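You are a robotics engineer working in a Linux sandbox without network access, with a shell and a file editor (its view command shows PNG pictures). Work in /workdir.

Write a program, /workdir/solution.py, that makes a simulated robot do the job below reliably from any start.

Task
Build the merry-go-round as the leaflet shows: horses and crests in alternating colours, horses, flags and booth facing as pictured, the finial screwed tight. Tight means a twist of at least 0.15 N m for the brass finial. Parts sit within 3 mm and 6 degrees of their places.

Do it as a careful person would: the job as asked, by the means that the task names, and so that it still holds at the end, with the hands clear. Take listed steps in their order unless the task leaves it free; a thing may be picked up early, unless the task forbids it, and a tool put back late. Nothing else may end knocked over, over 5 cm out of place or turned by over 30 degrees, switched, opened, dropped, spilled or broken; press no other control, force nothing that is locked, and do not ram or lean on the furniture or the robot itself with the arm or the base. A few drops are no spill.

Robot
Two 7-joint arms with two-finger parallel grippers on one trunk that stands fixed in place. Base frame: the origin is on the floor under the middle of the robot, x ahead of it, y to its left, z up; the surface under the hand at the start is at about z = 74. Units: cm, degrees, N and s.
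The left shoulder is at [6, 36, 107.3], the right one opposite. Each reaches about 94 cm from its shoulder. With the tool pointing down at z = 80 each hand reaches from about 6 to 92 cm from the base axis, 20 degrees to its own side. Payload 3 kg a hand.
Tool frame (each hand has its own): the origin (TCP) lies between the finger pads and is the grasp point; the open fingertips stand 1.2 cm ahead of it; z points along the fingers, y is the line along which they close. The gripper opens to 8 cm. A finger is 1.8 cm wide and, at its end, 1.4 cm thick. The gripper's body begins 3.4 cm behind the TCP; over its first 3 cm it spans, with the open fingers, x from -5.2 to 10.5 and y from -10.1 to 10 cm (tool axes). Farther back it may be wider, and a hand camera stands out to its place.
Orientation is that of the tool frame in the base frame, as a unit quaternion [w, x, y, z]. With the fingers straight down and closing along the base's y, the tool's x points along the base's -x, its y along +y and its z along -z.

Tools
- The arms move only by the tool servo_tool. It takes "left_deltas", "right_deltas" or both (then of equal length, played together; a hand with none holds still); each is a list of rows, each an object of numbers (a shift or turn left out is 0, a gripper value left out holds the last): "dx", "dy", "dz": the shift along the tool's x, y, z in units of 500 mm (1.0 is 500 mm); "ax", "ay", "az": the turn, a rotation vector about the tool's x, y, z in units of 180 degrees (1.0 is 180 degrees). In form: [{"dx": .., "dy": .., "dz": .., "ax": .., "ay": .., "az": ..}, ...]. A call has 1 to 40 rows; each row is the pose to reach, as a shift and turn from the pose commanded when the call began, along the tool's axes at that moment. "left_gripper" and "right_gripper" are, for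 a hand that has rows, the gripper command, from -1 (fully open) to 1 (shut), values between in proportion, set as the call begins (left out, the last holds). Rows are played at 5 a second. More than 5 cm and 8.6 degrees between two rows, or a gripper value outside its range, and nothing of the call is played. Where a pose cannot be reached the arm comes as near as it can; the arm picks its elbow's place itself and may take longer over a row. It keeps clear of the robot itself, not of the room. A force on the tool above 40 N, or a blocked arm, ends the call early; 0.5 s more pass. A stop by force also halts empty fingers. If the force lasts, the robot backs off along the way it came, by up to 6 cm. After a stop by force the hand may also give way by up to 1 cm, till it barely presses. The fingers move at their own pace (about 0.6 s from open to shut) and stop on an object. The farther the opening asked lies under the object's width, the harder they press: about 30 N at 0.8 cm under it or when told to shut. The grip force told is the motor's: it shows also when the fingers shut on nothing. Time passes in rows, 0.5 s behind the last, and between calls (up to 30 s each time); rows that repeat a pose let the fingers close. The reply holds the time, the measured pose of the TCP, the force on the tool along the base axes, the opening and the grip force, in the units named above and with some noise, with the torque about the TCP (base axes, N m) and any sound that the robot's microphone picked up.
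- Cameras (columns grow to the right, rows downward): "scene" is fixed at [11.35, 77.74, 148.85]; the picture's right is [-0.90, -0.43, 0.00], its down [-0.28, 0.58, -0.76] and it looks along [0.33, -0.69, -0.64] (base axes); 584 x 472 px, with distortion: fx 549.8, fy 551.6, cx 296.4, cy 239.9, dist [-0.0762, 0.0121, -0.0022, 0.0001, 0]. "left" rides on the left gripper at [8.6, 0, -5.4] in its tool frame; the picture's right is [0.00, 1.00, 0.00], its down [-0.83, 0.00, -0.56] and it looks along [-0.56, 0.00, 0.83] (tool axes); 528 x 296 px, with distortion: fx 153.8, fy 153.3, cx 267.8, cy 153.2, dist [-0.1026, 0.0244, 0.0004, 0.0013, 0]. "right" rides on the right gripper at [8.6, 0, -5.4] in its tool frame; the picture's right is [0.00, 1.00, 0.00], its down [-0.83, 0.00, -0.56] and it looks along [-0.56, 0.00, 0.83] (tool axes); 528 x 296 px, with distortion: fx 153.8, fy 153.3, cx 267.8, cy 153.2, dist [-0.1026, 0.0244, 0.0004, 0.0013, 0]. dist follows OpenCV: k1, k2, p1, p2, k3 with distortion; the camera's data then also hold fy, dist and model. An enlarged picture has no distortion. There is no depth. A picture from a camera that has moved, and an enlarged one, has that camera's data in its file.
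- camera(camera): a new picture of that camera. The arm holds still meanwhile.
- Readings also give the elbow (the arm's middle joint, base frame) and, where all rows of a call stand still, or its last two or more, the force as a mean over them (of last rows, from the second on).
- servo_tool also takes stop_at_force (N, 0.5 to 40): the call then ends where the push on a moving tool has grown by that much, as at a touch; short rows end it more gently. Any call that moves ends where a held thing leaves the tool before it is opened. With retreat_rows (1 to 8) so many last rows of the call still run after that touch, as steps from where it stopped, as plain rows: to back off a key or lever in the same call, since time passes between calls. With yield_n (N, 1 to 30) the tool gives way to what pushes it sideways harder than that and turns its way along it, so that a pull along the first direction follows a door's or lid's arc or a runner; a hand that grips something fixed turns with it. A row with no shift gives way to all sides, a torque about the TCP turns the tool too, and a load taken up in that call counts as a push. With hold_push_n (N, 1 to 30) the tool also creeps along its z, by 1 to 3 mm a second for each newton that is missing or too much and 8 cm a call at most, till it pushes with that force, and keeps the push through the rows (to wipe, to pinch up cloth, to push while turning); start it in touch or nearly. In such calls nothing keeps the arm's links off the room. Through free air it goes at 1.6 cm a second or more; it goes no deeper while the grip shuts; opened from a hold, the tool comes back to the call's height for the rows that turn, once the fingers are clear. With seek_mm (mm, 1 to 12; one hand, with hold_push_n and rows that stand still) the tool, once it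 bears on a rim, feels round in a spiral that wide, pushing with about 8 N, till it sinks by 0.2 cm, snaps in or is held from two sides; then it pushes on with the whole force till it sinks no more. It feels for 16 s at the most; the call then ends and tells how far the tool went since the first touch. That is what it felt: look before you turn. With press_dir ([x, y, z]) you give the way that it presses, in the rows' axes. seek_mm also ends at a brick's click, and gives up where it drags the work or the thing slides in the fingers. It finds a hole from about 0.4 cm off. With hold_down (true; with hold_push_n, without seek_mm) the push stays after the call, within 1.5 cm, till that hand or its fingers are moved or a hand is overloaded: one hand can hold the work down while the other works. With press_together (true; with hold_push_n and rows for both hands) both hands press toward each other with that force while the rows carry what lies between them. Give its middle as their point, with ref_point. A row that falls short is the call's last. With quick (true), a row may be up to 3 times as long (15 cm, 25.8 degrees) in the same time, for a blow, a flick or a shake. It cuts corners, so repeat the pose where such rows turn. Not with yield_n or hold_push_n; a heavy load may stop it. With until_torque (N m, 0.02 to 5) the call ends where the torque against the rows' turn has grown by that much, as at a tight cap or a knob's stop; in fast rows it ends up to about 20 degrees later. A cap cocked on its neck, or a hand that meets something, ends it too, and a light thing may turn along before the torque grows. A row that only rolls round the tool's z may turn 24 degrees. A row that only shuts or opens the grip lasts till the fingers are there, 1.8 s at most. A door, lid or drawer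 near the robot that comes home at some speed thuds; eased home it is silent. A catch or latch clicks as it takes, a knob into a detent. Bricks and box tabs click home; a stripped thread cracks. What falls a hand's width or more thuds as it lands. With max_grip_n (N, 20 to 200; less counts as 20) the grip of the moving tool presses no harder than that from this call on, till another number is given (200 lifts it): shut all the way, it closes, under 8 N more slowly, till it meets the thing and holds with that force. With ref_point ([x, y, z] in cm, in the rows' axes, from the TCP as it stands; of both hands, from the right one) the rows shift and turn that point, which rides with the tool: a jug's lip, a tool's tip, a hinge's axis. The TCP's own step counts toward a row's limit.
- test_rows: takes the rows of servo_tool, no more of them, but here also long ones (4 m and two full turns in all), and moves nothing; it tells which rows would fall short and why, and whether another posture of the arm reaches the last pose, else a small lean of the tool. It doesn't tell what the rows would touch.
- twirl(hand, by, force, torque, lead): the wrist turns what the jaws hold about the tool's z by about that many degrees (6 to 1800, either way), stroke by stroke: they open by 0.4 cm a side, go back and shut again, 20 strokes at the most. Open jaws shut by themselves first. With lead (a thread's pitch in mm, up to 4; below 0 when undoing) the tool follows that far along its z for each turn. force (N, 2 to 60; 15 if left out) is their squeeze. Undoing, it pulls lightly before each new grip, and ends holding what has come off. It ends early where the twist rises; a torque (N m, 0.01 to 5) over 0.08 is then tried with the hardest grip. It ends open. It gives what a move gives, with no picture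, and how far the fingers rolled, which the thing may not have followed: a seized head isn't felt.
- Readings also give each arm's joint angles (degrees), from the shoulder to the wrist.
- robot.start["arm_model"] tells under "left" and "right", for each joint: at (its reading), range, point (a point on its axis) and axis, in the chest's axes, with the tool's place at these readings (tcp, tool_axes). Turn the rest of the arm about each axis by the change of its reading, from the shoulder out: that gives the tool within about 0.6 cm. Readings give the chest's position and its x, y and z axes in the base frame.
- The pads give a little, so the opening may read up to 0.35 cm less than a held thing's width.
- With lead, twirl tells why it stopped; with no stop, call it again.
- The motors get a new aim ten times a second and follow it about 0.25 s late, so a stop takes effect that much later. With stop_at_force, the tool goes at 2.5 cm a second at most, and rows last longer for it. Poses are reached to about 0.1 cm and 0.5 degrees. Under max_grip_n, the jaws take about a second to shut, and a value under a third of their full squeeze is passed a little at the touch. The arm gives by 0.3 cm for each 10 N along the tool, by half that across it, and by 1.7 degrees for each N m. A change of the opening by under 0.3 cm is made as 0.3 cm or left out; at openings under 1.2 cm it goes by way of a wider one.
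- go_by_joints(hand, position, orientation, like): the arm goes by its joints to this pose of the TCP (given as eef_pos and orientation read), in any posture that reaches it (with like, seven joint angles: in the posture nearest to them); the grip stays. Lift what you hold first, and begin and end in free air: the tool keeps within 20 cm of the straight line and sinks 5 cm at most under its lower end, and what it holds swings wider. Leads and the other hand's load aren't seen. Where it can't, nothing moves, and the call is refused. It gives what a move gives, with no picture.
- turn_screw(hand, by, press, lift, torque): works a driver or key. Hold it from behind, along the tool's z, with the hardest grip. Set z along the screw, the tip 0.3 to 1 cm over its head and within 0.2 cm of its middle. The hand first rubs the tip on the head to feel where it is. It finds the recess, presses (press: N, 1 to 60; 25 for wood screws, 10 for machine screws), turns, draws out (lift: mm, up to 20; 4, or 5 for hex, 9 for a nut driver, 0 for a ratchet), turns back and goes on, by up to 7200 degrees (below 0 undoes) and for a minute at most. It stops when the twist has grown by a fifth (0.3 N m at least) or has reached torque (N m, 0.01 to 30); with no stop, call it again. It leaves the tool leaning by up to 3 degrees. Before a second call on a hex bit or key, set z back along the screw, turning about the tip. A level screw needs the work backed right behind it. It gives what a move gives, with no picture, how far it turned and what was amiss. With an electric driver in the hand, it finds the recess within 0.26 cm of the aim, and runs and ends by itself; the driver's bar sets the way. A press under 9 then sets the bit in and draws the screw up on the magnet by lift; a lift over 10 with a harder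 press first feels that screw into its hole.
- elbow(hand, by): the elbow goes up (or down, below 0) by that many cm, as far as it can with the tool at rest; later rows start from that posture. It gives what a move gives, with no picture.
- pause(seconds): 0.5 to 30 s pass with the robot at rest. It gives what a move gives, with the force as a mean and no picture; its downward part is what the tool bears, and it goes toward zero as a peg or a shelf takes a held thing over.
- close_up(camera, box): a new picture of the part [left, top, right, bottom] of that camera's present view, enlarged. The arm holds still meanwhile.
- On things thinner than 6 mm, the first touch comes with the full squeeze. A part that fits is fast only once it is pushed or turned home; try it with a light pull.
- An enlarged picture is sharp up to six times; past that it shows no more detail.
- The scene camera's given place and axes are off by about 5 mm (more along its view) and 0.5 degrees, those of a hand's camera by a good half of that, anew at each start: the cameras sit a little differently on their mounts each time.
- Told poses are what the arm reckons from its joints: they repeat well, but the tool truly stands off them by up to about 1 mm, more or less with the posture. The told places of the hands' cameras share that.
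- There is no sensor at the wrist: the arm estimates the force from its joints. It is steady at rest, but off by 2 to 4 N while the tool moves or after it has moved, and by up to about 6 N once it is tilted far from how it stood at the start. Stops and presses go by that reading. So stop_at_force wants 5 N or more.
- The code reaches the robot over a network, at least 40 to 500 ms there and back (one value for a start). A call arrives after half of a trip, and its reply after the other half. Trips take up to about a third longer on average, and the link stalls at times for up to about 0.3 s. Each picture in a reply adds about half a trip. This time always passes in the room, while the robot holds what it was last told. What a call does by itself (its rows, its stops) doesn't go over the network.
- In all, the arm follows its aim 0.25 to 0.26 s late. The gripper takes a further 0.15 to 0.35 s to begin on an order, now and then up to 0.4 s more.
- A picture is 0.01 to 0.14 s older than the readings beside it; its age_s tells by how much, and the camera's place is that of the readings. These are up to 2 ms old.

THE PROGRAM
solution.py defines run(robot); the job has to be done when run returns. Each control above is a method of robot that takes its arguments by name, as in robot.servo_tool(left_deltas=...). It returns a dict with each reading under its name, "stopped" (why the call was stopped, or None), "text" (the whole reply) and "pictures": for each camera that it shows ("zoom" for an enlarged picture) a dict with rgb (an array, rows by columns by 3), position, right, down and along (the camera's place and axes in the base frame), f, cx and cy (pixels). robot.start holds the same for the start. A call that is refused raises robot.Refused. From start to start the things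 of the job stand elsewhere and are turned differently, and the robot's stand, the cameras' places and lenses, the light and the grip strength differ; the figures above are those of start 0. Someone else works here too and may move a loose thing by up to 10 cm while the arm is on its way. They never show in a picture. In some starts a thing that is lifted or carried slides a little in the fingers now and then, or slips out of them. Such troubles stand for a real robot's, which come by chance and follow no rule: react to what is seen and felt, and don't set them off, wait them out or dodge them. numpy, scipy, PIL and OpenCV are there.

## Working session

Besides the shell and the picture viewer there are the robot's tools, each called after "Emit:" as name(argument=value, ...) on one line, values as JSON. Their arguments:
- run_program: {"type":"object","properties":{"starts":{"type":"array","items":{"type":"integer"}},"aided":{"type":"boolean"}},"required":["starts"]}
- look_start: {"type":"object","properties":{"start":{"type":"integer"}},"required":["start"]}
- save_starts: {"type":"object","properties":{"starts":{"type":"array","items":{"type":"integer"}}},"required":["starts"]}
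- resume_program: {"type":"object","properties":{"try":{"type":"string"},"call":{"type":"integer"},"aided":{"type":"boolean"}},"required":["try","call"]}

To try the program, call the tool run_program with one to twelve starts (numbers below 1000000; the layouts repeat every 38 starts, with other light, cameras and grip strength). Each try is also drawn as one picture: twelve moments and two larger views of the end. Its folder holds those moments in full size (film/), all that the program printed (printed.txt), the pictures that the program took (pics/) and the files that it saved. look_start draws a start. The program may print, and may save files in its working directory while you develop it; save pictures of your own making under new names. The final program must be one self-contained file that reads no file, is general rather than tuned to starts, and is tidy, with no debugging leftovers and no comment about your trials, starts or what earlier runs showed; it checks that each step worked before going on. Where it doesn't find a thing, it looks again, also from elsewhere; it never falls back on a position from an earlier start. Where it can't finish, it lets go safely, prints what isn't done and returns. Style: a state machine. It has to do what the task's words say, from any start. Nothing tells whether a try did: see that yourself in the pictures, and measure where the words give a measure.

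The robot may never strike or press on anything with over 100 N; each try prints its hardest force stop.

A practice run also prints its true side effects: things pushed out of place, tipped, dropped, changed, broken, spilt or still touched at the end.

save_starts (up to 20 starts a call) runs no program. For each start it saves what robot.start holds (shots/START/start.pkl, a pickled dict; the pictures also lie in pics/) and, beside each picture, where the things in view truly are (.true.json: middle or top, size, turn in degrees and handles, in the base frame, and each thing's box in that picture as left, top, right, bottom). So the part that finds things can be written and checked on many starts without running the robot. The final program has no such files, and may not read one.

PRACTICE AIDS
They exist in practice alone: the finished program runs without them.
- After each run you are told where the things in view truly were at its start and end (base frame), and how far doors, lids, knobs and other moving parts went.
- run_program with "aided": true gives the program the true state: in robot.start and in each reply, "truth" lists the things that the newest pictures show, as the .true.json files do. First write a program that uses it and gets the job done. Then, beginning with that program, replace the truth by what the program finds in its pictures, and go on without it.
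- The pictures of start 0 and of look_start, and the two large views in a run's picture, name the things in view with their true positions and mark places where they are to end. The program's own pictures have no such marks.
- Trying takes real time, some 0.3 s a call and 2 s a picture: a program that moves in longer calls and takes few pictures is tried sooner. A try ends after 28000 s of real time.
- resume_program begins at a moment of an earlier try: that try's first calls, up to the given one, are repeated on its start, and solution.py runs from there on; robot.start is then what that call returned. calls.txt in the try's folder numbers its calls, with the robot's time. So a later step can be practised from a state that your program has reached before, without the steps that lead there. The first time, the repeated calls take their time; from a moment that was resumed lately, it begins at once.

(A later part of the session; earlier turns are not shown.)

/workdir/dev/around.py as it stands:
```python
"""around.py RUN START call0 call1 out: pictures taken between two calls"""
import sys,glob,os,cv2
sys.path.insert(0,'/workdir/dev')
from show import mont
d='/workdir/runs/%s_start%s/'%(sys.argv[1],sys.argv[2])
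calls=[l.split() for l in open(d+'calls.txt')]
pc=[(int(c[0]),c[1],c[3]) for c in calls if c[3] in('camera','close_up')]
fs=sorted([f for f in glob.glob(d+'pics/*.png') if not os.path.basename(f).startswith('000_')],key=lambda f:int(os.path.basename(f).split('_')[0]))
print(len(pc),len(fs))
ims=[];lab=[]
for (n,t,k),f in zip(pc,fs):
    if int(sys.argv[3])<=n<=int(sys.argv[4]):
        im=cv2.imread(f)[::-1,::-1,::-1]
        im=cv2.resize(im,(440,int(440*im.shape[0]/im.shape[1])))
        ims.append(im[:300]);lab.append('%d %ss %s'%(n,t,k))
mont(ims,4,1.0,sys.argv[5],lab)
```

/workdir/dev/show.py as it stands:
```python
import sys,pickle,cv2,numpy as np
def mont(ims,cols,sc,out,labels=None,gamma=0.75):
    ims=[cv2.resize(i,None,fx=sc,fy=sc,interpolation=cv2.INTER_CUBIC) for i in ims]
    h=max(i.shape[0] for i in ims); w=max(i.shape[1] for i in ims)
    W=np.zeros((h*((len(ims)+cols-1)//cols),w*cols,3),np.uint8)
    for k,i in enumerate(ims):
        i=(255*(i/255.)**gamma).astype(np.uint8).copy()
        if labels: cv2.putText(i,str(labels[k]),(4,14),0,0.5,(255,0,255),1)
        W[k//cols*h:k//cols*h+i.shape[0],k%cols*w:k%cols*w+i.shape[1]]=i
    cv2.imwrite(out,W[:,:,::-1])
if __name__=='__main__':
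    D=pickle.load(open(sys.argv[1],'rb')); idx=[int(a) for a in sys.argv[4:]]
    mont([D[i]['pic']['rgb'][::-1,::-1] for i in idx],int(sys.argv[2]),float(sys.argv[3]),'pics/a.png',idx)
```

```bash
cd /workdir; for s in $(seq 264 275); do echo == $s $(grep ' camera' runs/055_start$s/calls.txt | awk 'NR>8 && (NR%4==1){printf "%s(%ss) ", $1,$2}'); done; wc -l src/*; cat src/60_job.py
```

```text
== 264 117(207.8s)
== 265 324(637.2s)
== 266
== 267
== 268
== 269
== 270 167(278.5s) 504(862.1s)
== 271
== 272
== 273 402(675.4s)
== 274
== 275
    20 src/00_head.py
   230 src/10_geo.py
   284 src/15_parts.py
   311 src/20_fit.py
   239 src/30_arm.py
   326 src/40_world.py
   486 src/50_plan.py
   632 src/60_job.py
  2528 total


# ---------------------------------------------------------------- the job

class State(Enum):
    FIND_PLINTH = auto()
    CALIBRATE = auto()
    SURVEY = auto()
    SEARCH = auto()
    PLAN = auto()
    APPROACH = auto()
    GRASP = auto()
    DRAG = auto()
    LIFT = auto()
    CARRY = auto()
    ALIGN = auto()
    INSERT = auto()
    SCREW = auto()
    REGRIP = auto()
    EASE_BACK = auto()
    PUT_BACK = auto()
    RECOVER = auto()
    RELEASE = auto()
    CHECK = auto()
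    STRAIGHTEN = auto()
    INSPECT = auto()
    FINISH = auto()
    DONE = auto()


# By how much a held part may be off, in the tool's axes: as it was gripped, and after it has slid.
GRIPPED = (0.08, 0.03, 0.08, 0.5, 1.0, 1.0)
SLID = (0.4, 0.05, 0.4, 1.0, 8.0, 2.0)
# The play of a part in its seat, and how it may stand there when it has just been let go.
SEATED = (0.05, 0.05, 0.05, 0.5, 0.5, 2.0)
LET_GO = (0.15, 0.1, 0.15, 1.5, 2.5, 3.0)
# Where a camera looks at the table from, as (distance, yaw, lean), the best stands first.
STANDS = [(38, -50, 10), (40, 0, 14), (38, 50, 10), (30, 0, -12), (34, 100, 0), (34, -100, 0),
          (32, 40, -15), (32, -40, -15), (34, -150, -5)]
MOST_ATTEMPTS, MOST_PINCHES = 21, 6
PITCH, STROKE, MOST_STROKES = 0.1, 240, 18
COLUMN_PLAY = 4.0        # by which the column can turn on its peg, either way


class Job:
    def __init__(self, robot):
        self.robot, readings = robot, dict(robot.start)
        self.arms = {name: Arm(robot, name, readings) for name in SIDE}
        self.world = World(74.0)
        self.plinth = Seat(PLINTH, np.eye(4), entry=0.0)
        self.seats = leaflet_seats(self.plinth)
        self.move = None         # the move under way
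        self.failed = []         # arms and grips that came to nothing
        self.missing = []        # the kinds to search for, each with the place to begin
        self.is_tight = False

    def run(self):
        state = State.FIND_PLINTH
        while state is not State.DONE:
            try:
                state = getattr(self, state.name.lower())()
            except Dropped:
                state = State.RECOVER
            except Exception as fault:
                print(f"Cannot go on from {state.name}: {fault!r}")
                state = State.DONE if state is State.FINISH else State.FINISH
        self.report()

    def report(self):
        undone = [seat.kind.name for seat in self.seats if seat.thing is None or seat.is_off or seat.is_askew]
        print("Not done: " + ", ".join(undone) if undone else "The merry-go-round is built and its finial is tight.")

    # ---- getting about

    def fly(self, arm, goal, gap=None):
        route = find_route(self.world, arm, goal, max(arm.gap, gap or 0))
        return route is not None and not arm.play(route, gap)

    def is_free(self, arm, tool):
        return Room(self.world, [arm.load]).of_both(tool, 8.0, arm.load) > 1.5

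    def sidestep(self, arm):
        """Takes a hand that has no way to its rest a little way in some direction, mostly to its own side."""
        stands = (shift(*step) @ arm.aim for step in RANDOM.normal((0, 7 * SIDE[arm.name], 3), 5, (12, 3)))
        return any(self.is_free(arm, stand) and self.fly(arm, stand) for stand in stands)

    def park(self, arm, posture=None):
        """Takes an arm to its rest, and there into a given posture or out of a wound-up one; tells whether it got there.

        With its wrist flipped over, an arm gets there only with the tool leaning.
        """
        pose, sidesteps = rest_pose(arm), 0
        while not (near(arm.aim, pose, 1, 45) or self.fly(arm, pose) or self.fly(arm, pose @ turn(y=-40))):
            sidesteps += 1
            if sidesteps > 4 or not self.sidestep(arm):
                return False
        if posture is not None or is_wound_up(arm):
            posture = rest_postures(arm)[0] if posture is None else posture
            with suppress(self.robot.Refused):
                arm.act("go_by_joints", position=pose[:3, 3].tolist(), orientation=[0, 0, 1, 0], like=posture.tolist())
        return True

    def travel(self, arm, goal, gap=None):
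        """Takes a hand to a pose by a clear route, with the other arm out of the way."""
        for other in self.arms.values():
            if other is not arm:
                self.park(other)
        return self.fly(arm, goal, gap)

    def get_to(self, arm, goal, gap=None, posture=None):
        """Travels to a pose; if there is no direct route, by way of the arm's rest."""
        return self.travel(arm, goal, gap) or self.park(arm, posture) and self.travel(arm, goal, gap)

    def visit(self, arm, stands, count, gap=None):
        """Takes a hand to the first so many of these poses that are free and in reach, one by one."""
        return islice((stand for stand in stands if self.is_free(arm, stand) and self.travel(arm, stand, gap)), count)

    def look_round(self, arm, centre, reach, count, swing=0.0):
        """Enlarged and wide pictures, by turns, of the table round a centre."""
        stands = [viewpoint(centre, distance, yaw * SIDE[arm.name] + swing, lean) for distance, yaw, lean in STANDS]
        square = centre + grid((-reach, reach), (-reach, reach), (0,))
        return [view for _ in self.visit(arm, stands, count, 8.0)
                for view in (arm.look_closely(square, 1.0), arm.look())]

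    def look_down_on(self, arm, thing, count=1):
        """More pictures of a thing, from above and from other sides."""
        stands = [viewpoint(thing.middle, distance, yaw_of(arm.aim) - 180 + side)
                  for distance, side in product((18, 24, 30), (35, -35, 80, -80))]
        return [arm.look_closely(np.r_[thing.skin, ball(thing.middle, 3)], 1.5) for _ in self.visit(arm, stands, count)]

    def arm_for(self, point):
        return self.arms["left" if point[1] > self.plinth.thing.middle[1] else "right"]

    # ---- finding things

    def find_plinth(self):
        self.plinth.attempts += 1
        pictures, ahead, found = self.robot.start["pictures"], np.array([60, 0, self.world.table]), []
        if not self.world.things:
            views = [scene_view(pictures["scene"])] + [arm.view_of(pictures[name]) for name, arm in self.arms.items()]
            found = self.world.gather([PLINTH], 1, views, ahead, 35)
        self.world.things = found
        for arm in self.arms.values():
            found = found or self.world.gather([PLINTH], 1, self.look_round(arm, ahead + (0, 0, 8), 24, 3), ahead, 35)
        if not found or self.plinth.attempts > 3:
            return State.FINISH
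        self.plinth.thing = found[0]
        self.world.add(LEAFLET, standing(*(found[0].middle[:2] + (17, 0)), self.world.table, -90))
        return State.CALIBRATE

    def calibrate(self):
        """Finds, by the plinth and the finger pads, how each camera sits and how it tints colours."""
        world, plinth = self.world, self.plinth.thing
        for name, arm in self.arms.items():
            stands = [viewpoint(plinth.middle, 24, yaw * SIDE[name]) for yaw in (55, -10, -85, 20, -45, 100, -130)]
            views = [arm.look_closely(plinth.skin, 1.1) for _ in self.visit(arm, stands, 3, 5.0)]
            pads = arm.look_closely(carry(arm.pose, pad_shape(arm.gap).ends))
            mount, found = find_mount(world, plinth, views, pads)
            if not found.is_sure:
                return State.FIND_PLINTH
            plinth.pose = standing(*found.pose[:3, 3], yaw_of(found.pose))
            arm.mount, arm.cast, world.table = mount, find_cast(views, plinth), found.pose[2, 3]
        return State.SURVEY

    def survey(self):
        """Finds the leaflet, and on both sides of the plinth the mat with the parts."""
        world, middle = self.world, self.plinth.thing.middle
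        centres = {name: np.array([middle[0] - 1, middle[1] + 30 * side, world.table]) for name, side in SIDE.items()}
        views = {name: self.look_round(self.arms[name], centres[name], 16, 4) for name in ("right", "left")}
        leaflet = world.all_of(LEAFLET)[0]
        world.locate(leaflet, views["left"][1::2] + views["right"][1::2],
                     (3, 5, 0.2, 0.3, 0.3, 7), [shift(2) @ leaflet.pose], tries=6)
        for name, centre in centres.items():
            for kinds, count in KIT[name]:
                if len(world.gather(kinds, count, views[name], centre, 12 if MAT in kinds else 25)) < count:
                    self.missing.append((kinds[0], centre))
            world.find_clutter(views[name], centre, 36)
        return State.PLAN

    def search(self):
        """Looks for the parts of one form: where one was last, and from there on all over the table."""
        world, plinth, (kind, last) = self.world, self.plinth.thing, self.missing.pop(0)
        centres = [plinth.middle + (-2, y, 0) for y in (0, 29, -29, 54, -54)]
        for x, y, _ in [last, *sorted(centres, key=lambda other: norm(other - last))]:
            centre = np.array([x, y, world.table])
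            arm = self.arm_for(centre)
            views = self.look_round(arm, centre, 14, 4, RANDOM.uniform(-20, 20))
            if abs(y - plinth.middle[1]) > 45:
                world.find_clutter(views, centre, 18)
            if world.find_again(plinth, views) if kind is PLINTH else self.find_rest(arm, kind, views, centre):
                break
        return State.PLAN

    def find_rest(self, arm, kind, views, centre):
        """Counts in what is seen of a form and bears a closer look; tells whether all are there."""
        world = self.world
        world.take_stock(kind, views, centre)
        for askew in (False, True):
            for thing in world.gather(family_of(kind), world.lacks(kind), views, centre, 20, askew):
                if not self.is_seen(arm, thing, self.look_down_on(arm, thing, 2)):
                    world.things.remove(thing)
        return not world.lacks(kind)

    @property
    def least_edges(self):
        """The share of its edges by which a loose part is believed to be there. It sinks as attempts fail."""
        return 0.58 - 0.02 * max([1, *(seat.attempts for seat in self.seats if seat.thing is None)])

    def is_seen(self, arm, thing, views):
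        """Measures a loose part and tells whether it is there, as it was thought to be or otherwise."""
        found = self.world.locate(thing, views, ROUGH, thing.kind.mistakable(thing.pose))
        if not (found.is_fair and found.edges > self.least_edges):
            views += self.look_down_on(arm, thing, 2) if len(views) < 2 else []
            if thing.kind is PLINTH or not self.world.resettle(thing, views, self.least_edges):
                return False
        thing.kind = self.world.recognise(thing.kind, thing.pose, views, [thing])
        return True

    def lose(self, thing):
        self.missing.append((thing.kind, thing.middle))
        return State.SEARCH

    # ---- choosing the next move

    def free(self, kind):
        return [thing for thing in self.world.all_of(kind) if thing.carrier is None]

    def next_seat(self):
        """The first empty seat, after counting in each part that has been seen to sit in its own."""
        for seat in self.seats:
            for thing in self.free(seat.kind) if seat.base.thing else ():
                if seat.thing is None and seat.holds(thing.pose) and (seat.kind is not FINIAL or self.is_tight):
                    seat.take(thing)
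        return next((seat for seat in self.seats if seat.thing is None), None)

    def moves_for(self, seat):
        """Moves towards filling a seat, or None in their stead.

        First the plinth is set straight, and strays are taken from its side before the carousel shuts them in.
        """
        world, plinth = self.world, self.plinth.thing
        planner = Planner(world, self.arms.values(), self.failed, min(seat.attempts // 4, 2))
        if seat is self.seats[0] and seat.attempts < 3 and not planner.is_handy(plinth):
            yield planner.choose([plinth], planner.handy_places(plinth))
        for thing in world.things:
            is_stray = world.level(thing.middle) == world.table and norm((thing.middle - plinth.middle)[:2]) < 20
            if is_stray and thing.kind.tilts and thing.carrier is None:
                yield planner.move_to(seat, [thing]) if thing.kind is seat.kind else planner.move_aside(thing, None)
                yield planner.make_way(thing, self.seats)
        yield planner.move_to(seat, self.free(seat.kind))
        for thing in self.free(seat.kind):
            yield planner.make_way(thing, self.seats)
            yield planner.drag(thing)

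    def plan(self):
        if self.missing:
            return State.SEARCH
        seat = self.next_seat()
        for other in self.seats:
            if other.is_askew and other.pinches < MOST_PINCHES:
                other.pinches += 1
                self.move = Planner(self.world, self.arms.values(), [], boldness=1).pinch(other)
                if self.move:
                    return State.STRAIGHTEN
        if (seat is None or seat.kind is COLUMN) and any(other.thing and other.is_new for other in self.seats):
            return State.INSPECT
        if seat is None or seat.attempts >= MOST_ATTEMPTS:
            return State.FINISH
        seat.attempts += 1
        self.move = next(filter(None, self.moves_for(seat)), None)
        if self.move:
            for other in self.seats:
                if other.thing is self.move.thing:
                    other.vacate()
            return State.APPROACH
        seat.attempts += 2
        self.failed = []
        self.missing.append((seat.kind, [*self.free(seat.kind), self.plinth.thing][0].middle))
        return State.SEARCH

    # ---- picking a part up

    def hover(self, tool):
        """Takes the open hand of a move to just short of a pose."""
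        move = self.move
        if move.posture is not None:
            self.park(move.arm, move.posture)
        return self.get_to(move.arm, drawn_back(tool, HOVER), move.wide, move.posture)

    def approach(self):
        """Hovers over the part and makes sure of what and where it is."""
        move, arm, thing = self.move, self.move.arm, self.move.thing
        thing.pose = move.start
        if not self.hover(move.pick):
            self.failed.append((arm, move.pick))
            return State.PLAN
        move.views = [arm.look_closely(thing.skin, 1.3)]
        if is_low(move.views[0]):
            move.views += self.look_down_on(arm, thing)
        if not self.is_seen(arm, thing, move.views):
            if thing.kind is not PLINTH:
                self.world.things.remove(thing)
            return self.lose(thing)
< truncated lines 326-350 >
...elf.move, self.world
        arm, thing, pick = move.arm, move.thing, move.pick
        arm.move(drawn_back(pick, 3), pick, step=0.2 if move.grip.grazes else 0.5, stop_at_force=8)
        if move.grip.grazes and arm.move(raised(pick, -0.45), step=0.1, stop_at_force=6):
            arm.move(raised(arm.pose, 0.1))
        views = [arm.look_closely(thing.skin)]
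        if near(arm.pose, pick, 0.25 + 0.25 * move.grip.grazes, 2) and world.locate(thing, views, CLOSE).is_fair:
            if is_low(views[0]):
                world.locate(thing, views + move.views, CLOSE)
            holder = world.holder_of(thing)
            if holder and tilt_of(thing.pose) < 3:
                holder.pose = standing(*thing.pose[:3, 3], yaw_of(thing.pose))
            if self.take_hold(move.grip.force):
                is_on_stud = thing.kind is FINIAL and move.seat.base and apart(thing.pose, move.seat.pose)[0] < 0.7
                return State.SCREW if is_on_stud else State.LIFT
            arm.set_gap(move.wide)
        arm.move(drawn_back(pick, HOVER), step=1.0)
        self.failed.append((arm, pick))
        return State.PLAN

    def take_hold(self, force):
        """Shuts the fingers, which draw the part into their middle; tells whether they hold it."""
        move, arm, thing = self.move, self.move.arm, self.move.thing
        if arm.set_gap(0.0, max_grip_n=force) or not self.is_held():
            return False
        offset = untwist(inv(move.grip.pose) @ inv(thing.pose) @ arm.pose) * (1, 0, 1, 0, 1, 0)
        move.held = inv(move.grip.pose @ twist(offset))
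        arm.take(thing, move.held)
        return True

    def is_held(self):
        """Whether the fingers press on something as wide as the place of the grip."""
        arm, width = self.move.arm, self.move.grip.width
        return max(width - 0.37, EMPTY_GAP) < arm.gap < width + 0.2 and arm.read("grip_force") > 8

    def find_in_hand(self, views):
        """Measures the held part anew; tells whether it is seen there."""
        move, thing = self.move, self.move.thing
        thing.local, options = move.held, {"frame": views[-1].tool @ shift(z=0.4), "poses": [move.arm.pose @ move.held]}
        found = self.world.locate(thing, views, GRIPPED, **options)
        if found.edges < 0.72:
            slid = self.world.locate(thing, views, SLID, keep=False, **options)
            if slid.is_fair and slid.edges > found.edges + 0.07:
                found, thing.pose = slid, slid.pose
        if not near(move.held, thing.local, 0.2, 3):
            move.held = thing.local
        return found.is_fair and self.is_held()

    def lift(self):
        arm, thing = self.move.arm, self.move.thing
        arm.move(raised(arm.aim, 1.2), step=0.3)
        arm.move(raised(arm.aim, 1.8), step=0.8)
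        return State.CARRY if self.find_in_hand([arm.look_closely(thing.skin)]) else State.PUT_BACK

    # ---- bringing it to its seat

    def over_seat(self, height):
        """The tool's pose that holds the part so high above its seat."""
        return raised(self.move.seat.pose, height) @ inv(self.move.thing.local)

    def height(self):
        return self.move.thing.pose[2, 3] - self.move.seat.pose[2, 3]

    def find_base(self, views):
        """Measures the carousel or the holder as a whole, and then the part that bears the seat."""
        base = self.move.seat.base.thing
        root = base.root
        level = standing(*root.pose[:2, 3], self.world.level(root.middle), yaw_of(root.pose))
        fits = [self.world.locate(root, views, CLOSE, [level], frame=level)]
        if len(self.world.group(root)) > 1:
            fits.append(self.world.locate(base, views, SEATED, alone=base is root))
        is_there = any(found.is_fair for found in fits)
        if root.kind is PLINTH and not is_there and not self.missing:
            self.lose(root)
        return is_there

    def carry(self):
        """A wide part hides its seat from the camera, so that is looked at from both sides first."""
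        arm, thing, seat = self.move.arm, self.move.thing, self.move.seat
        if seat.base and thing.kind in DISCS:
            above = self.over_seat(seat.entry + 6)
            sides = sorted((-16, 16), key=lambda side: apart(above @ shift(y=side), arm.aim))
            stands = [above @ shift(x, side, z) for x, z in ((-3, 0), (3, -5)) for side in sides]
            views = [arm.look_closely(ball(seat.pose[:3, 3], 6), 1.0) for _ in self.visit(arm, stands, 2)]
            if not self.find_base(views):
                return State.PUT_BACK
        arrived = self.is_held() and self.get_to(arm, self.over_seat(seat.entry + 2.5))
        return State.ALIGN if arrived else State.PUT_BACK

    def align(self):
        arm, thing, seat = self.move.arm, self.move.thing, self.move.seat
        if thing.kind is FINIAL and seat.base:
            back = self.wind_back()
            self.move.held = thing.local = thing.local @ turn(z=-back)
        for height in (seat.entry + 0.6, seat.entry + 0.3):
            views = [arm.look_closely(np.r_[thing.skin, ball(seat.pose[:3, 3], 4)], 1.0)]
            if not self.find_in_hand(views) or seat.base and thing.kind not in DISCS and not self.find_base(views):
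                return State.PUT_BACK
            arm.move(self.over_seat(height), step=0.5, angle=3, stop_at_force=8)
        return State.INSERT

    def push_down(self):
        """Lowers the part, going on from wherever a bevel has nudged it, until it is home or stuck."""
        arm, last = self.move.arm, np.inf
        while 0.12 < self.height() < last - 0.08:
            last = self.height()
            arm.move(raised(arm.aim, -last - 0.1), step=0.15, stop_at_force=8)

    def insert(self):
        move, arm, seat = self.move, self.move.arm, self.move.seat
        self.push_down()
        if move.thing.kind is FINIAL and seat.base:
            return State.SCREW
        if self.height() > 0.25 and seat.base:
            arm.play([arm.aim] * 3, hold_push_n=9, seek_mm=3, press_dir=(-arm.aim[2, :3]).tolist())
            self.push_down()
        if self.height() < 0.35:
            return State.RELEASE
        move.misses += 1
        arm.move(self.over_seat(seat.entry + 2.5), step=0.5)
        return State.CARRY if move.misses < 3 else State.PUT_BACK

    def put_back(self):
        """Gives up a move: the part goes back to where it was taken."""
        move, arm, thing = self.move, self.move.arm, self.move.thing
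        self.failed.append((arm, move.pick))
        move.seat = Seat(thing.kind, move.start)
        self.get_to(arm, self.over_seat(move.seat.entry + 2.5))
        self.find_in_hand([arm.look_closely(thing.skin, 1.3)])
        arm.move(self.over_seat(move.seat.entry + 0.3), step=0.5, angle=3, stop_at_force=8)
        self.push_down()
        return State.RELEASE

    def recover(self):
        """A part has slipped out of the fingers, and is looked for under them."""
        thing = self.move.thing
        self.move.arm.let_go(self.move.ajar)
        thing.pose = standing(*thing.pose[:2, 3], self.world.table, yaw_of(thing.pose))
        return self.lose(thing)

    def release(self):
        arm = self.move.arm
        arm.let_go(self.move.ajar)
        arm.move(drawn_back(arm.aim, 2), drawn_back(arm.aim, HOVER), step=1.0)
        return State.CHECK

    def check(self):
        """Measures how the part has come to rest; where that is in doubt, also from above."""
        arm, thing, seat = self.move.arm, self.move.thing, self.move.seat
        views = [arm.look_closely(np.r_[thing.skin, ball(seat.pose[:3, 3], 4)], 1.1)]
        for again in (False, True):
            if again:
                views += self.look_down_on(arm, thing)
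            if seat.base:
                self.find_base(views)
                found = self.world.locate(thing, views, LET_GO, seat.stances, frame=seat.pose, tries=4)
            else:
                upright = standing(*seat.pose[:3, 3], yaw_of(seat.pose))
                found = self.world.locate(thing, views, ROUGH, [seat.pose if lies(seat.pose) else upright])
            if found.is_fair and seat.holds(thing.pose):
                return State.PLAN
        return State.PLAN if self.is_seen(arm, thing, views) else self.lose(thing)

    def straighten(self):
        """Pinches a part that is askew in its socket, which stands it upright. The jolt may tip its neighbours."""
        move, arm, seat = self.move, self.move.arm, self.move.seat
        aside = inv(move.place) @ move.pick
        if not self.hover(move.pick):
            return State.PLAN
        for back in (2.0, 0.0):
            views = [arm.look_closely(ball(seat.pose[:3, 3], 5), 1.0)]
            if not self.find_base(views) or arm.move(drawn_back(move.place @ aside, back), step=0.5, stop_at_force=8):
                break
        else:
            arm.move(move.place, step=0.2, stop_at_force=8)
            arm.set_gap(0.0, max_grip_n=LIGHT_GRIP)
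            if self.height() > 0.2:
                arm.move(raised(arm.aim, 0.05 - self.height()), step=0.15, stop_at_force=8)
        for other in self.seats:
            other.is_new |= other.base is seat.base
        seat.vacate()
        return State.RELEASE

    # ---- the finial

    def wind_back(self):
        """Rolls the wrist back far enough for a stroke; tells by how much."""
        arm = self.move.arm
        back = float(np.clip(arm.joints[6] - arm.chain.range[6, 1] + 30 + STROKE, 1, 300))
        for _ in range(2):
            arm.play([arm.aim @ turn(z=-back / 2 * min(row / 8, 1)) for row in range(1, 10)])
        return back

    def wind(self, by, **options):
        """Turns the finial about its axis, following the thread."""
        arm, axis = self.move.arm, shift(*self.move.thing.pose[:3, 3])
        angles = np.r_[np.linspace(0, by, int(abs(by) / 8) + 2)[1:], by]
        return arm.play([axis @ standing(0, 0, -PITCH * angle / 360, -angle) @ inv(axis) @ arm.aim
                         for angle in angles], **options)

    def fingers_slide(self):
        """Whether the finial's ribs stay behind as the shut fingers turn on a little."""
        arm, thing = self.move.arm, self.move.thing
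        before = arm.look_closely(thing.skin)
        self.wind(4)
        return rib_shift(before, arm.look_closely(thing.skin), thing.local) > 2.2

    def screw(self):
        """One stroke. The shut fingers slide on the finial only at well over the twist that is asked for."""
        move = self.move
        move.strokes += 1
        resists = self.wind(STROKE, until_torque=0.45)
        is_down = self.height() < 0.28
        if is_down:
            if resists:
                self.wind(8)     # a stop backs off a little
            resists = self.fingers_slide()
        move.slides = move.slides + 1 if resists else 0
        if not self.is_held():
            return State.PUT_BACK
        if move.slides >= 2 and is_down:
            self.is_tight = True
            return State.EASE_BACK
        if move.slides < 4 and move.strokes < MOST_STROKES:
            return State.REGRIP
        move.arm.act("twirl", by=-1800, lead=-10 * PITCH)
        move.strokes = move.slides = 0
        move.misses += 1
        return State.LIFT if move.arm.gap < move.grip.width + 0.2 and move.misses < 3 else State.RELEASE

    def regrip(self):
        move, arm, thing = self.move, self.move.arm, self.move.thing
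        arm.let_go(move.ajar)
        self.wind_back()
        views = [arm.look_closely(np.r_[thing.skin, ball(move.seat.pose[:3, 3], 4)], 1.0)]
        self.find_base(views)
        if self.world.locate(thing, views, CLOSE).is_fair:
            thing.pose = standing(*thing.pose[:3, 3], yaw_of(arm.aim @ inv(move.grip.pose)))
            arm.move(thing.pose @ move.grip.pose, step=0.2)
            if self.take_hold(SCREW_GRIP):
                return State.SCREW
        return State.RELEASE

    def ease_back(self):
        """The tight finial has taken the column to the end of its play, and now turns it back to the middle."""
        arm, seat = self.move.arm, self.move.seat
        column, yaws = seat.base.base.thing, []
        for _ in range(3):
            self.world.locate(column, [arm.look_closely(ball(seat.pose[:3, 3], 7), 1.0)], SEATED)
            yaws.append(yaw_of(column.pose))
            left = COLUMN_PLAY - wrap(yaws[-1] - yaws[0])
            if left < 0.8:
                break
            self.wind(-min(left, 2.5))
        return State.RELEASE

    # ---- the end

    def look_over(self):
        """Pictures of the carousel from above and from round it, by both arms."""
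        plinth, views = self.plinth.thing, []
        skin = np.concatenate([thing.skin for thing in self.world.group(plinth)])
        middle, top = (skin.min(0) + skin.max(0)) / 2, np.r_[plinth.pose[:2, 3], skin[:, 2].max() - 5]
        for arm in sorted(self.arms.values(), key=lambda arm: near(arm.aim, rest_pose(arm), 1, 5)):
            side = SIDE[arm.name]
            above = [viewpoint(top, 21, yaw * side, lean) for lean in (-20, 0) for yaw in (50, 90, 0)]
            around = [viewpoint(middle, distance, yaw * side, lean)
                      for distance, lean in ((26, 25), (30, 10)) for yaw in (-15, -75)]
            views += [arm.look_closely(ball(top, 8.5), 1.0) for _ in self.visit(arm, above, 1)]
            views += [arm.look_closely(skin, 1.05) for _ in self.visit(arm, around, 2)]
        return views

    def inspect(self):
        """Measures each new part in its seat; one that is off and can be taken out is put in anew."""
        world, plinth, views = self.world, self.plinth.thing, self.look_over()
        world.locate(plinth, views, CLOSE)
        for base in dict.fromkeys(seat.base.thing for seat in self.seats if seat.thing and seat.is_new):
            world.locate(base, views, SEATED, alone=base is plinth)
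        for seat in self.seats:
            if seat.thing is None or not seat.is_new:
                continue
            thing, seat.is_new = seat.thing, False
            found = world.locate(thing, views, LET_GO, seat.stances, frame=seat.pose, alone=True, keep=False)
            seat.is_off = found.support > 60 and not (found.is_fair and seat.holds(found.pose, 0.3, 6))
            if seat.is_off and thing.kind is not FINIAL and world.group(thing) == [thing]:
                seat.vacate()
                thing.pose = found.pose
                return self.lose(thing)
            if thing.kind.holder and found.is_fair and not seat.is_off:
                thing.pose = found.pose
        return State.PLAN

    def finish(self):
        """Sets down whatever is still held, and takes both hands clear."""
        for arm in self.arms.values():
            if arm.load:
                arm.move(raised(arm.aim, self.world.table - arm.load.skin[:, 2].min()), step=0.5, stop_at_force=8)
                self.release()
        for arm in self.arms.values():
            self.park(arm)
        return State.DONE


def run(robot):
    Job(robot).run()
```

View /workdir/runs/055_start264/film.png

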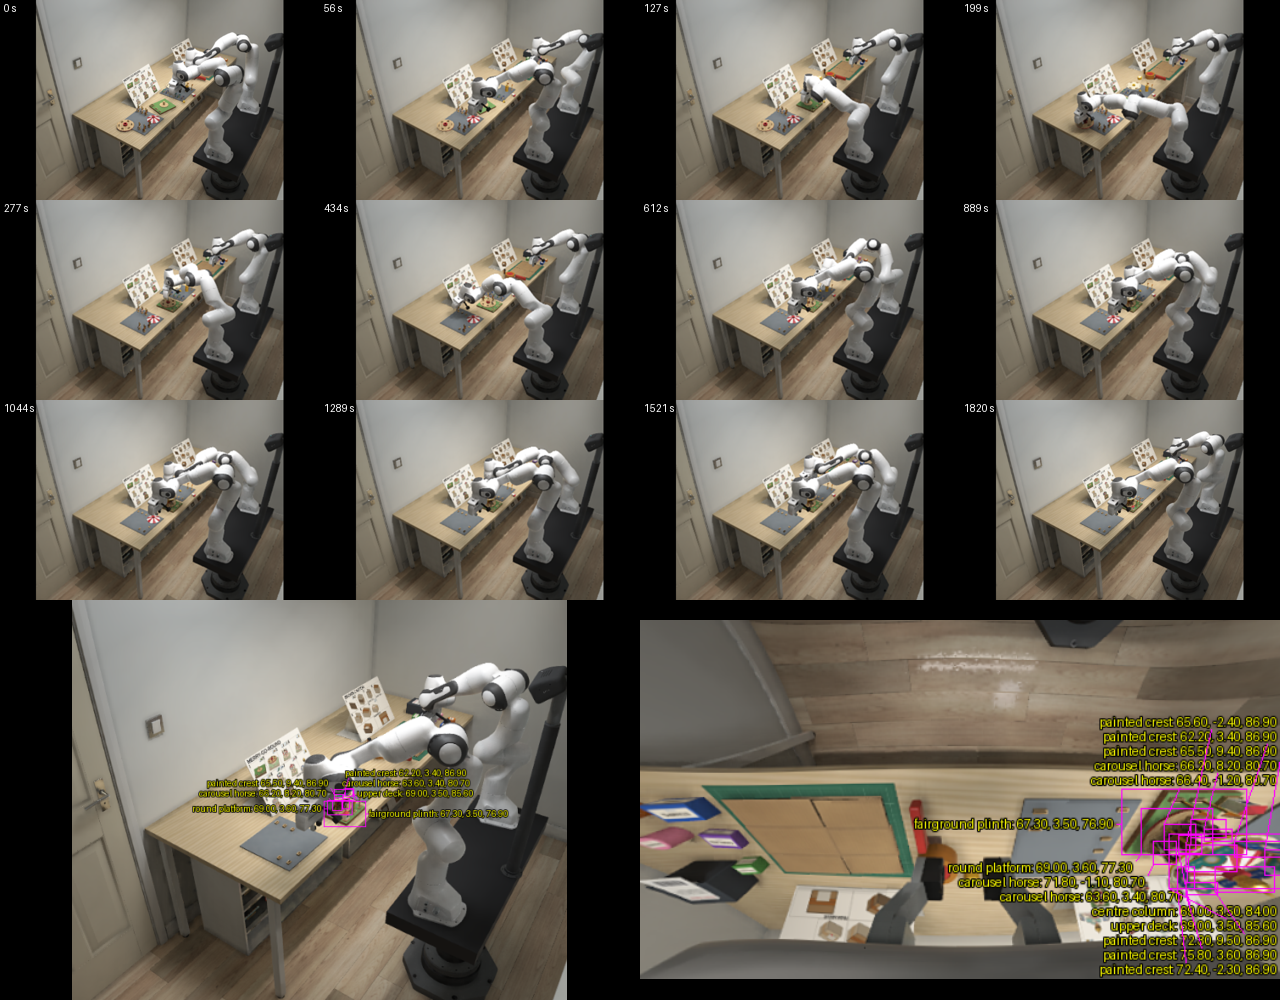

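```bash
cd /workdir && grep -n "class Seat" -A62 src/50_plan.py | head -100; grep -n "def pinch" -A32 src/50_plan.py; grep -n "close_up" runs/055_start264/calls.txt | awk '{printf "%s ", $1"@"$2}' | sed 's/[0-9]*://g' | cut -c1-2600
```

```text
119:class Seat:
120-    """A place for a kind of part: on the part in another seat, or else in the base frame."""
121-    kind: Kind
122-    local: np.ndarray
123-    base: "Seat" = None
124-    thing: Thing = None
125-    entry: float = None
126-    attempts: int = 0
127-    pinches: int = 0
128-    is_new: bool = True      # not yet inspected
129-    is_off: bool = False     # found to be wrong, and past mending
130-
131-    def __post_init__(self):
132-        self.entry = self.kind.entry if self.entry is None else self.entry
133-
134-    @property
135-    def pose(self):
136-        return self.local if self.base is None else self.base.thing.pose @ self.local
137-
138-    @property
139-    def stances(self):
140-        """The ways in which a part may come to stand here, the right one first."""
141-        leans = [np.multiply(way, lean) for lean in self.kind.play for way in (1, -1)]
142-        return [self.pose, self.pose @ turn(z=180),
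143-                *(self.pose @ shift(z=0.27 + norm(lean) / 90) @ turn(*lean) @ shift(z=-0.3) for lean in leans)]
144-
145-    @property
146-    def is_askew(self):
147-        """Whether the part leans or rides high in its socket. A flag cannot lean far in its own."""
148-        if not (self.thing and self.kind.holder):
149-            return False
150-        off = inv(self.pose) @ self.thing.pose
151-        return norm(off[:3, 3]) > 0.27 or tilt_of(off) > (6 if self.kind is FLAG else 3.5)
152-
153-    def holds(self, pose, distance=0.25, angle=4.5):
154-        """Whether a part at this pose is in the seat. In a socket it may still be askew."""
155-        bounds = (0.6, 42) if self.kind.holder else (distance, angle)
156-        return any(near(other, self.pose, *bounds) for other in self.kind.alike(pose))
157-
158-    def vacate(self):
159-        self.thing.pass_to(None)
160-        self.thing, self.is_new, self.is_off = None, True, False
161-
162-    def take(self, thing):
163-        thing.pose = min(thing.kind.alike(thing.pose), key=lambda pose: apart(pose, self.pose)[1])
164-        thing.pass_to(self.base.thing)
165-        self.thing = thing
166-
167-
168-def open_seat(kind, place, local):
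169-    """A seat on a bare top, for a thing at a pose in the frame of that place."""
170-    pose = place @ local
171-    return Seat(kind, raised(pose, place[2, 3] - kind.shape.lowest(pose)), entry=0.0)
172-
173-
174-def leaflet_seats(plinth):
175-    """The seats in the order of the leaflet's steps. The crests end at the front, which a leaning hand can reach."""
176-    platform, column = Seat(PLATFORM, shift(z=2.2), plinth), Seat(COLUMN, shift(z=4.4), plinth)
177-    deck, canopy = Seat(DECK, shift(z=6.4), column), Seat(CANOPY, standing(0, 0, 6.9, 30), column)
178-    return [platform, *(Seat(HORSES[k % 2], local, platform) for k, local in enumerate(HORSE_SEATS)),
179-            column, deck, *(Seat(CRESTS[k % 2], CREST_SEATS[k], deck) for k in (3, 4, 2, 5, 0, 1)),
180-            canopy, Seat(FINIAL, shift(z=3.5), canopy),
181-            Seat(BOOTH, BOOTH_SEAT, plinth), *(Seat(FLAG, local, plinth) for local in FLAG_SEATS)]
474:    def pinch(self, seat):
475-        """A move that starts with the open fingers upright round the top of a part that is askew in its socket."""
476-        top = carry(inv(seat.pose) @ seat.thing.pose, seat.kind.shape.middle * (0, 0, 1.6))
477-        beside = replace(seat, local=seat.local @ shift(*top[:2]))
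478-        move = self.choose([Thing(seat.kind, beside.pose)], [(beside, 0.0)])
479-        return move and replace(move, thing=seat.thing, start=beside.pose, seat=seat, wide=move.ajar)
480-
481-    def move_to(self, seat, things):
482-        """A move straight to the seat, or else one that brings a thing nearer to that."""
483-        move = self.choose(things, [(seat, 0.0)])
484-        for thing in things:
485-            move = move or self.move_aside(thing, seat)
486-        return move
5@9.2 8@12.3 11@15.7 12@15.9 17@29.3 20@32.4 23@35.8 24@36.0 27@41.2 31@44.6 35@48.0 39@51.9 46@64.4 50@67.8 54@71.2 58@75.0 62@110.5 64@114.5 68@120.2 71@125.2 73@127.4 78@135.2 83@153.2 85@157.4 89@163.1 92@168.0 94@170.2 99@177.3 104@188.7 106@192.8 110@198.9 116@207.6 120@211.0 124@214.3 128@218.2 132@226.1 135@229.5 141@243.3 143@247.4 147@253.1 150@257.2 153@259.6 156@263.1 158@265.4 163@277.3 166@281.6 168@286.1 172@291.7 175@295.3 177@297.7 182@306.5 185@311.1 187@315.4 191@321.1 194@326.6 196@329.0 201@337.7 204@343.2 206@347.3 210@352.9 214@363.1 216@365.4 221@374.4 225@384.5 227@388.9 231@394.5 235@402.3 237@404.8 242@413.6 246@423.2 249@426.4 253@434.2 257@440.0 260@445.0 262@447.4 267@456.2 270@462.8 272@466.9 276@472.6 279@476.7 281@479.2 286@488.5 289@494.4 292@499.0 295@502.2 301@517.9 304@522.5 307@525.7 313@552.6 315@556.1 321@567.3 325@575.9 328@580.5 331@583.7 336@594.4 339@599.0 342@602.2 348@627.3 350@630.7 356@641.6 359@645.0 361@648.3 367@659.3 370@662.6 372@666.0 378@677.2 381@680.6 383@684.0 389@694.8 393@703.3 396@707.9 399@711.1 405@726.7 408@731.3 411@734.5 417@759.9 419@763.2 425@774.2 429@782.8 432@787.4 435@790.6 440@801.3 443@805.9 446@809.1 449@823.5 451@827.8 455@833.4 458@838.5 460@840.9 465@850.6 468@856.9 470@861.0 474@866.7 477@870.9 480@873.3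 483@877.3 485@879.5 490@892.9 493@902.7 495@907.0 499@912.6 502@916.4 504@918.8 509@927.3 515@943.3 517@947.7 521@953.4 524@960.1 526@962.8 531@971.1 537@985.9 539@989.9 543@995.5 546@1000.0 548@1002.4 553@1010.9 556@1015.8 558@1019.8 562@1025.5 565@1030.7 567@1033.2 572@1041.5 575@1047.9 577@1051.9 581@1057.5 584@1061.9 586@1064.5 591@1072.6 594@1079.8 597@1083.9 601@1092.2 605@1098.4 608@1103.1 610@1105.3 615@1113.6 618@1119.4 620@1123.6 624@1129.2 627@1135.0 629@1137.4 634@1145.8 639@1156.9 641@1160.9 645@1166.6 648@1170.3 651@1172.7 654@1177.8 656@1180.0 661@1192.8 666@1208.3 668@1212.7 672@1218.9 675@1221.6 677@1223.7 682@1230.8 685@1240.3 687@1244.7 691@1250.4 694@1258.7 696@1260.9 701@1267.8 704@1271.9 707@1274.8 709@1278.8 713@1284.9 718@1294.3 720@1296.7 729@1318.2 737@1339.5 745@1359.5 753@1378.2 761@1396.5 769@1414.6 774@1426.3 776@1427.5 780@1434.0 785@1446.0 787@1447.2 791@1453.9 796@1465.9 798@1467.1 802@1473.6 807@1480.4 809@1481.6 813@1488.1 818@1494.6 820@1495.8 821@1496.0 823@1497.5 825@1498.9 828@1503.6 831@1525.0 833@1529.2 837@1534.8 840@1541.1 842@1543.2 847@1550.5 850@1554.6 854@1565.2 857@1569.0 861@1577.3 865@1583.4 868@1590.2 870@1592.6 875@1602.3 881@1618.7 884@1622.7 888@1631.0 892@1636.7 895@1640.2 897@1642.6 902@1651.5 905@1656.3 908@1660.5 912@16
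```

```bash
cd /workdir && python dev/around.py 054 286 0 0 /tmp/x.png 2>/dev/null; python dev/around.py 055 264 262 372 pics/f1.png;  python dev/around.py 055 264 373 460 pics/f2.png
```

```text
212 212
286 286
286 286
```

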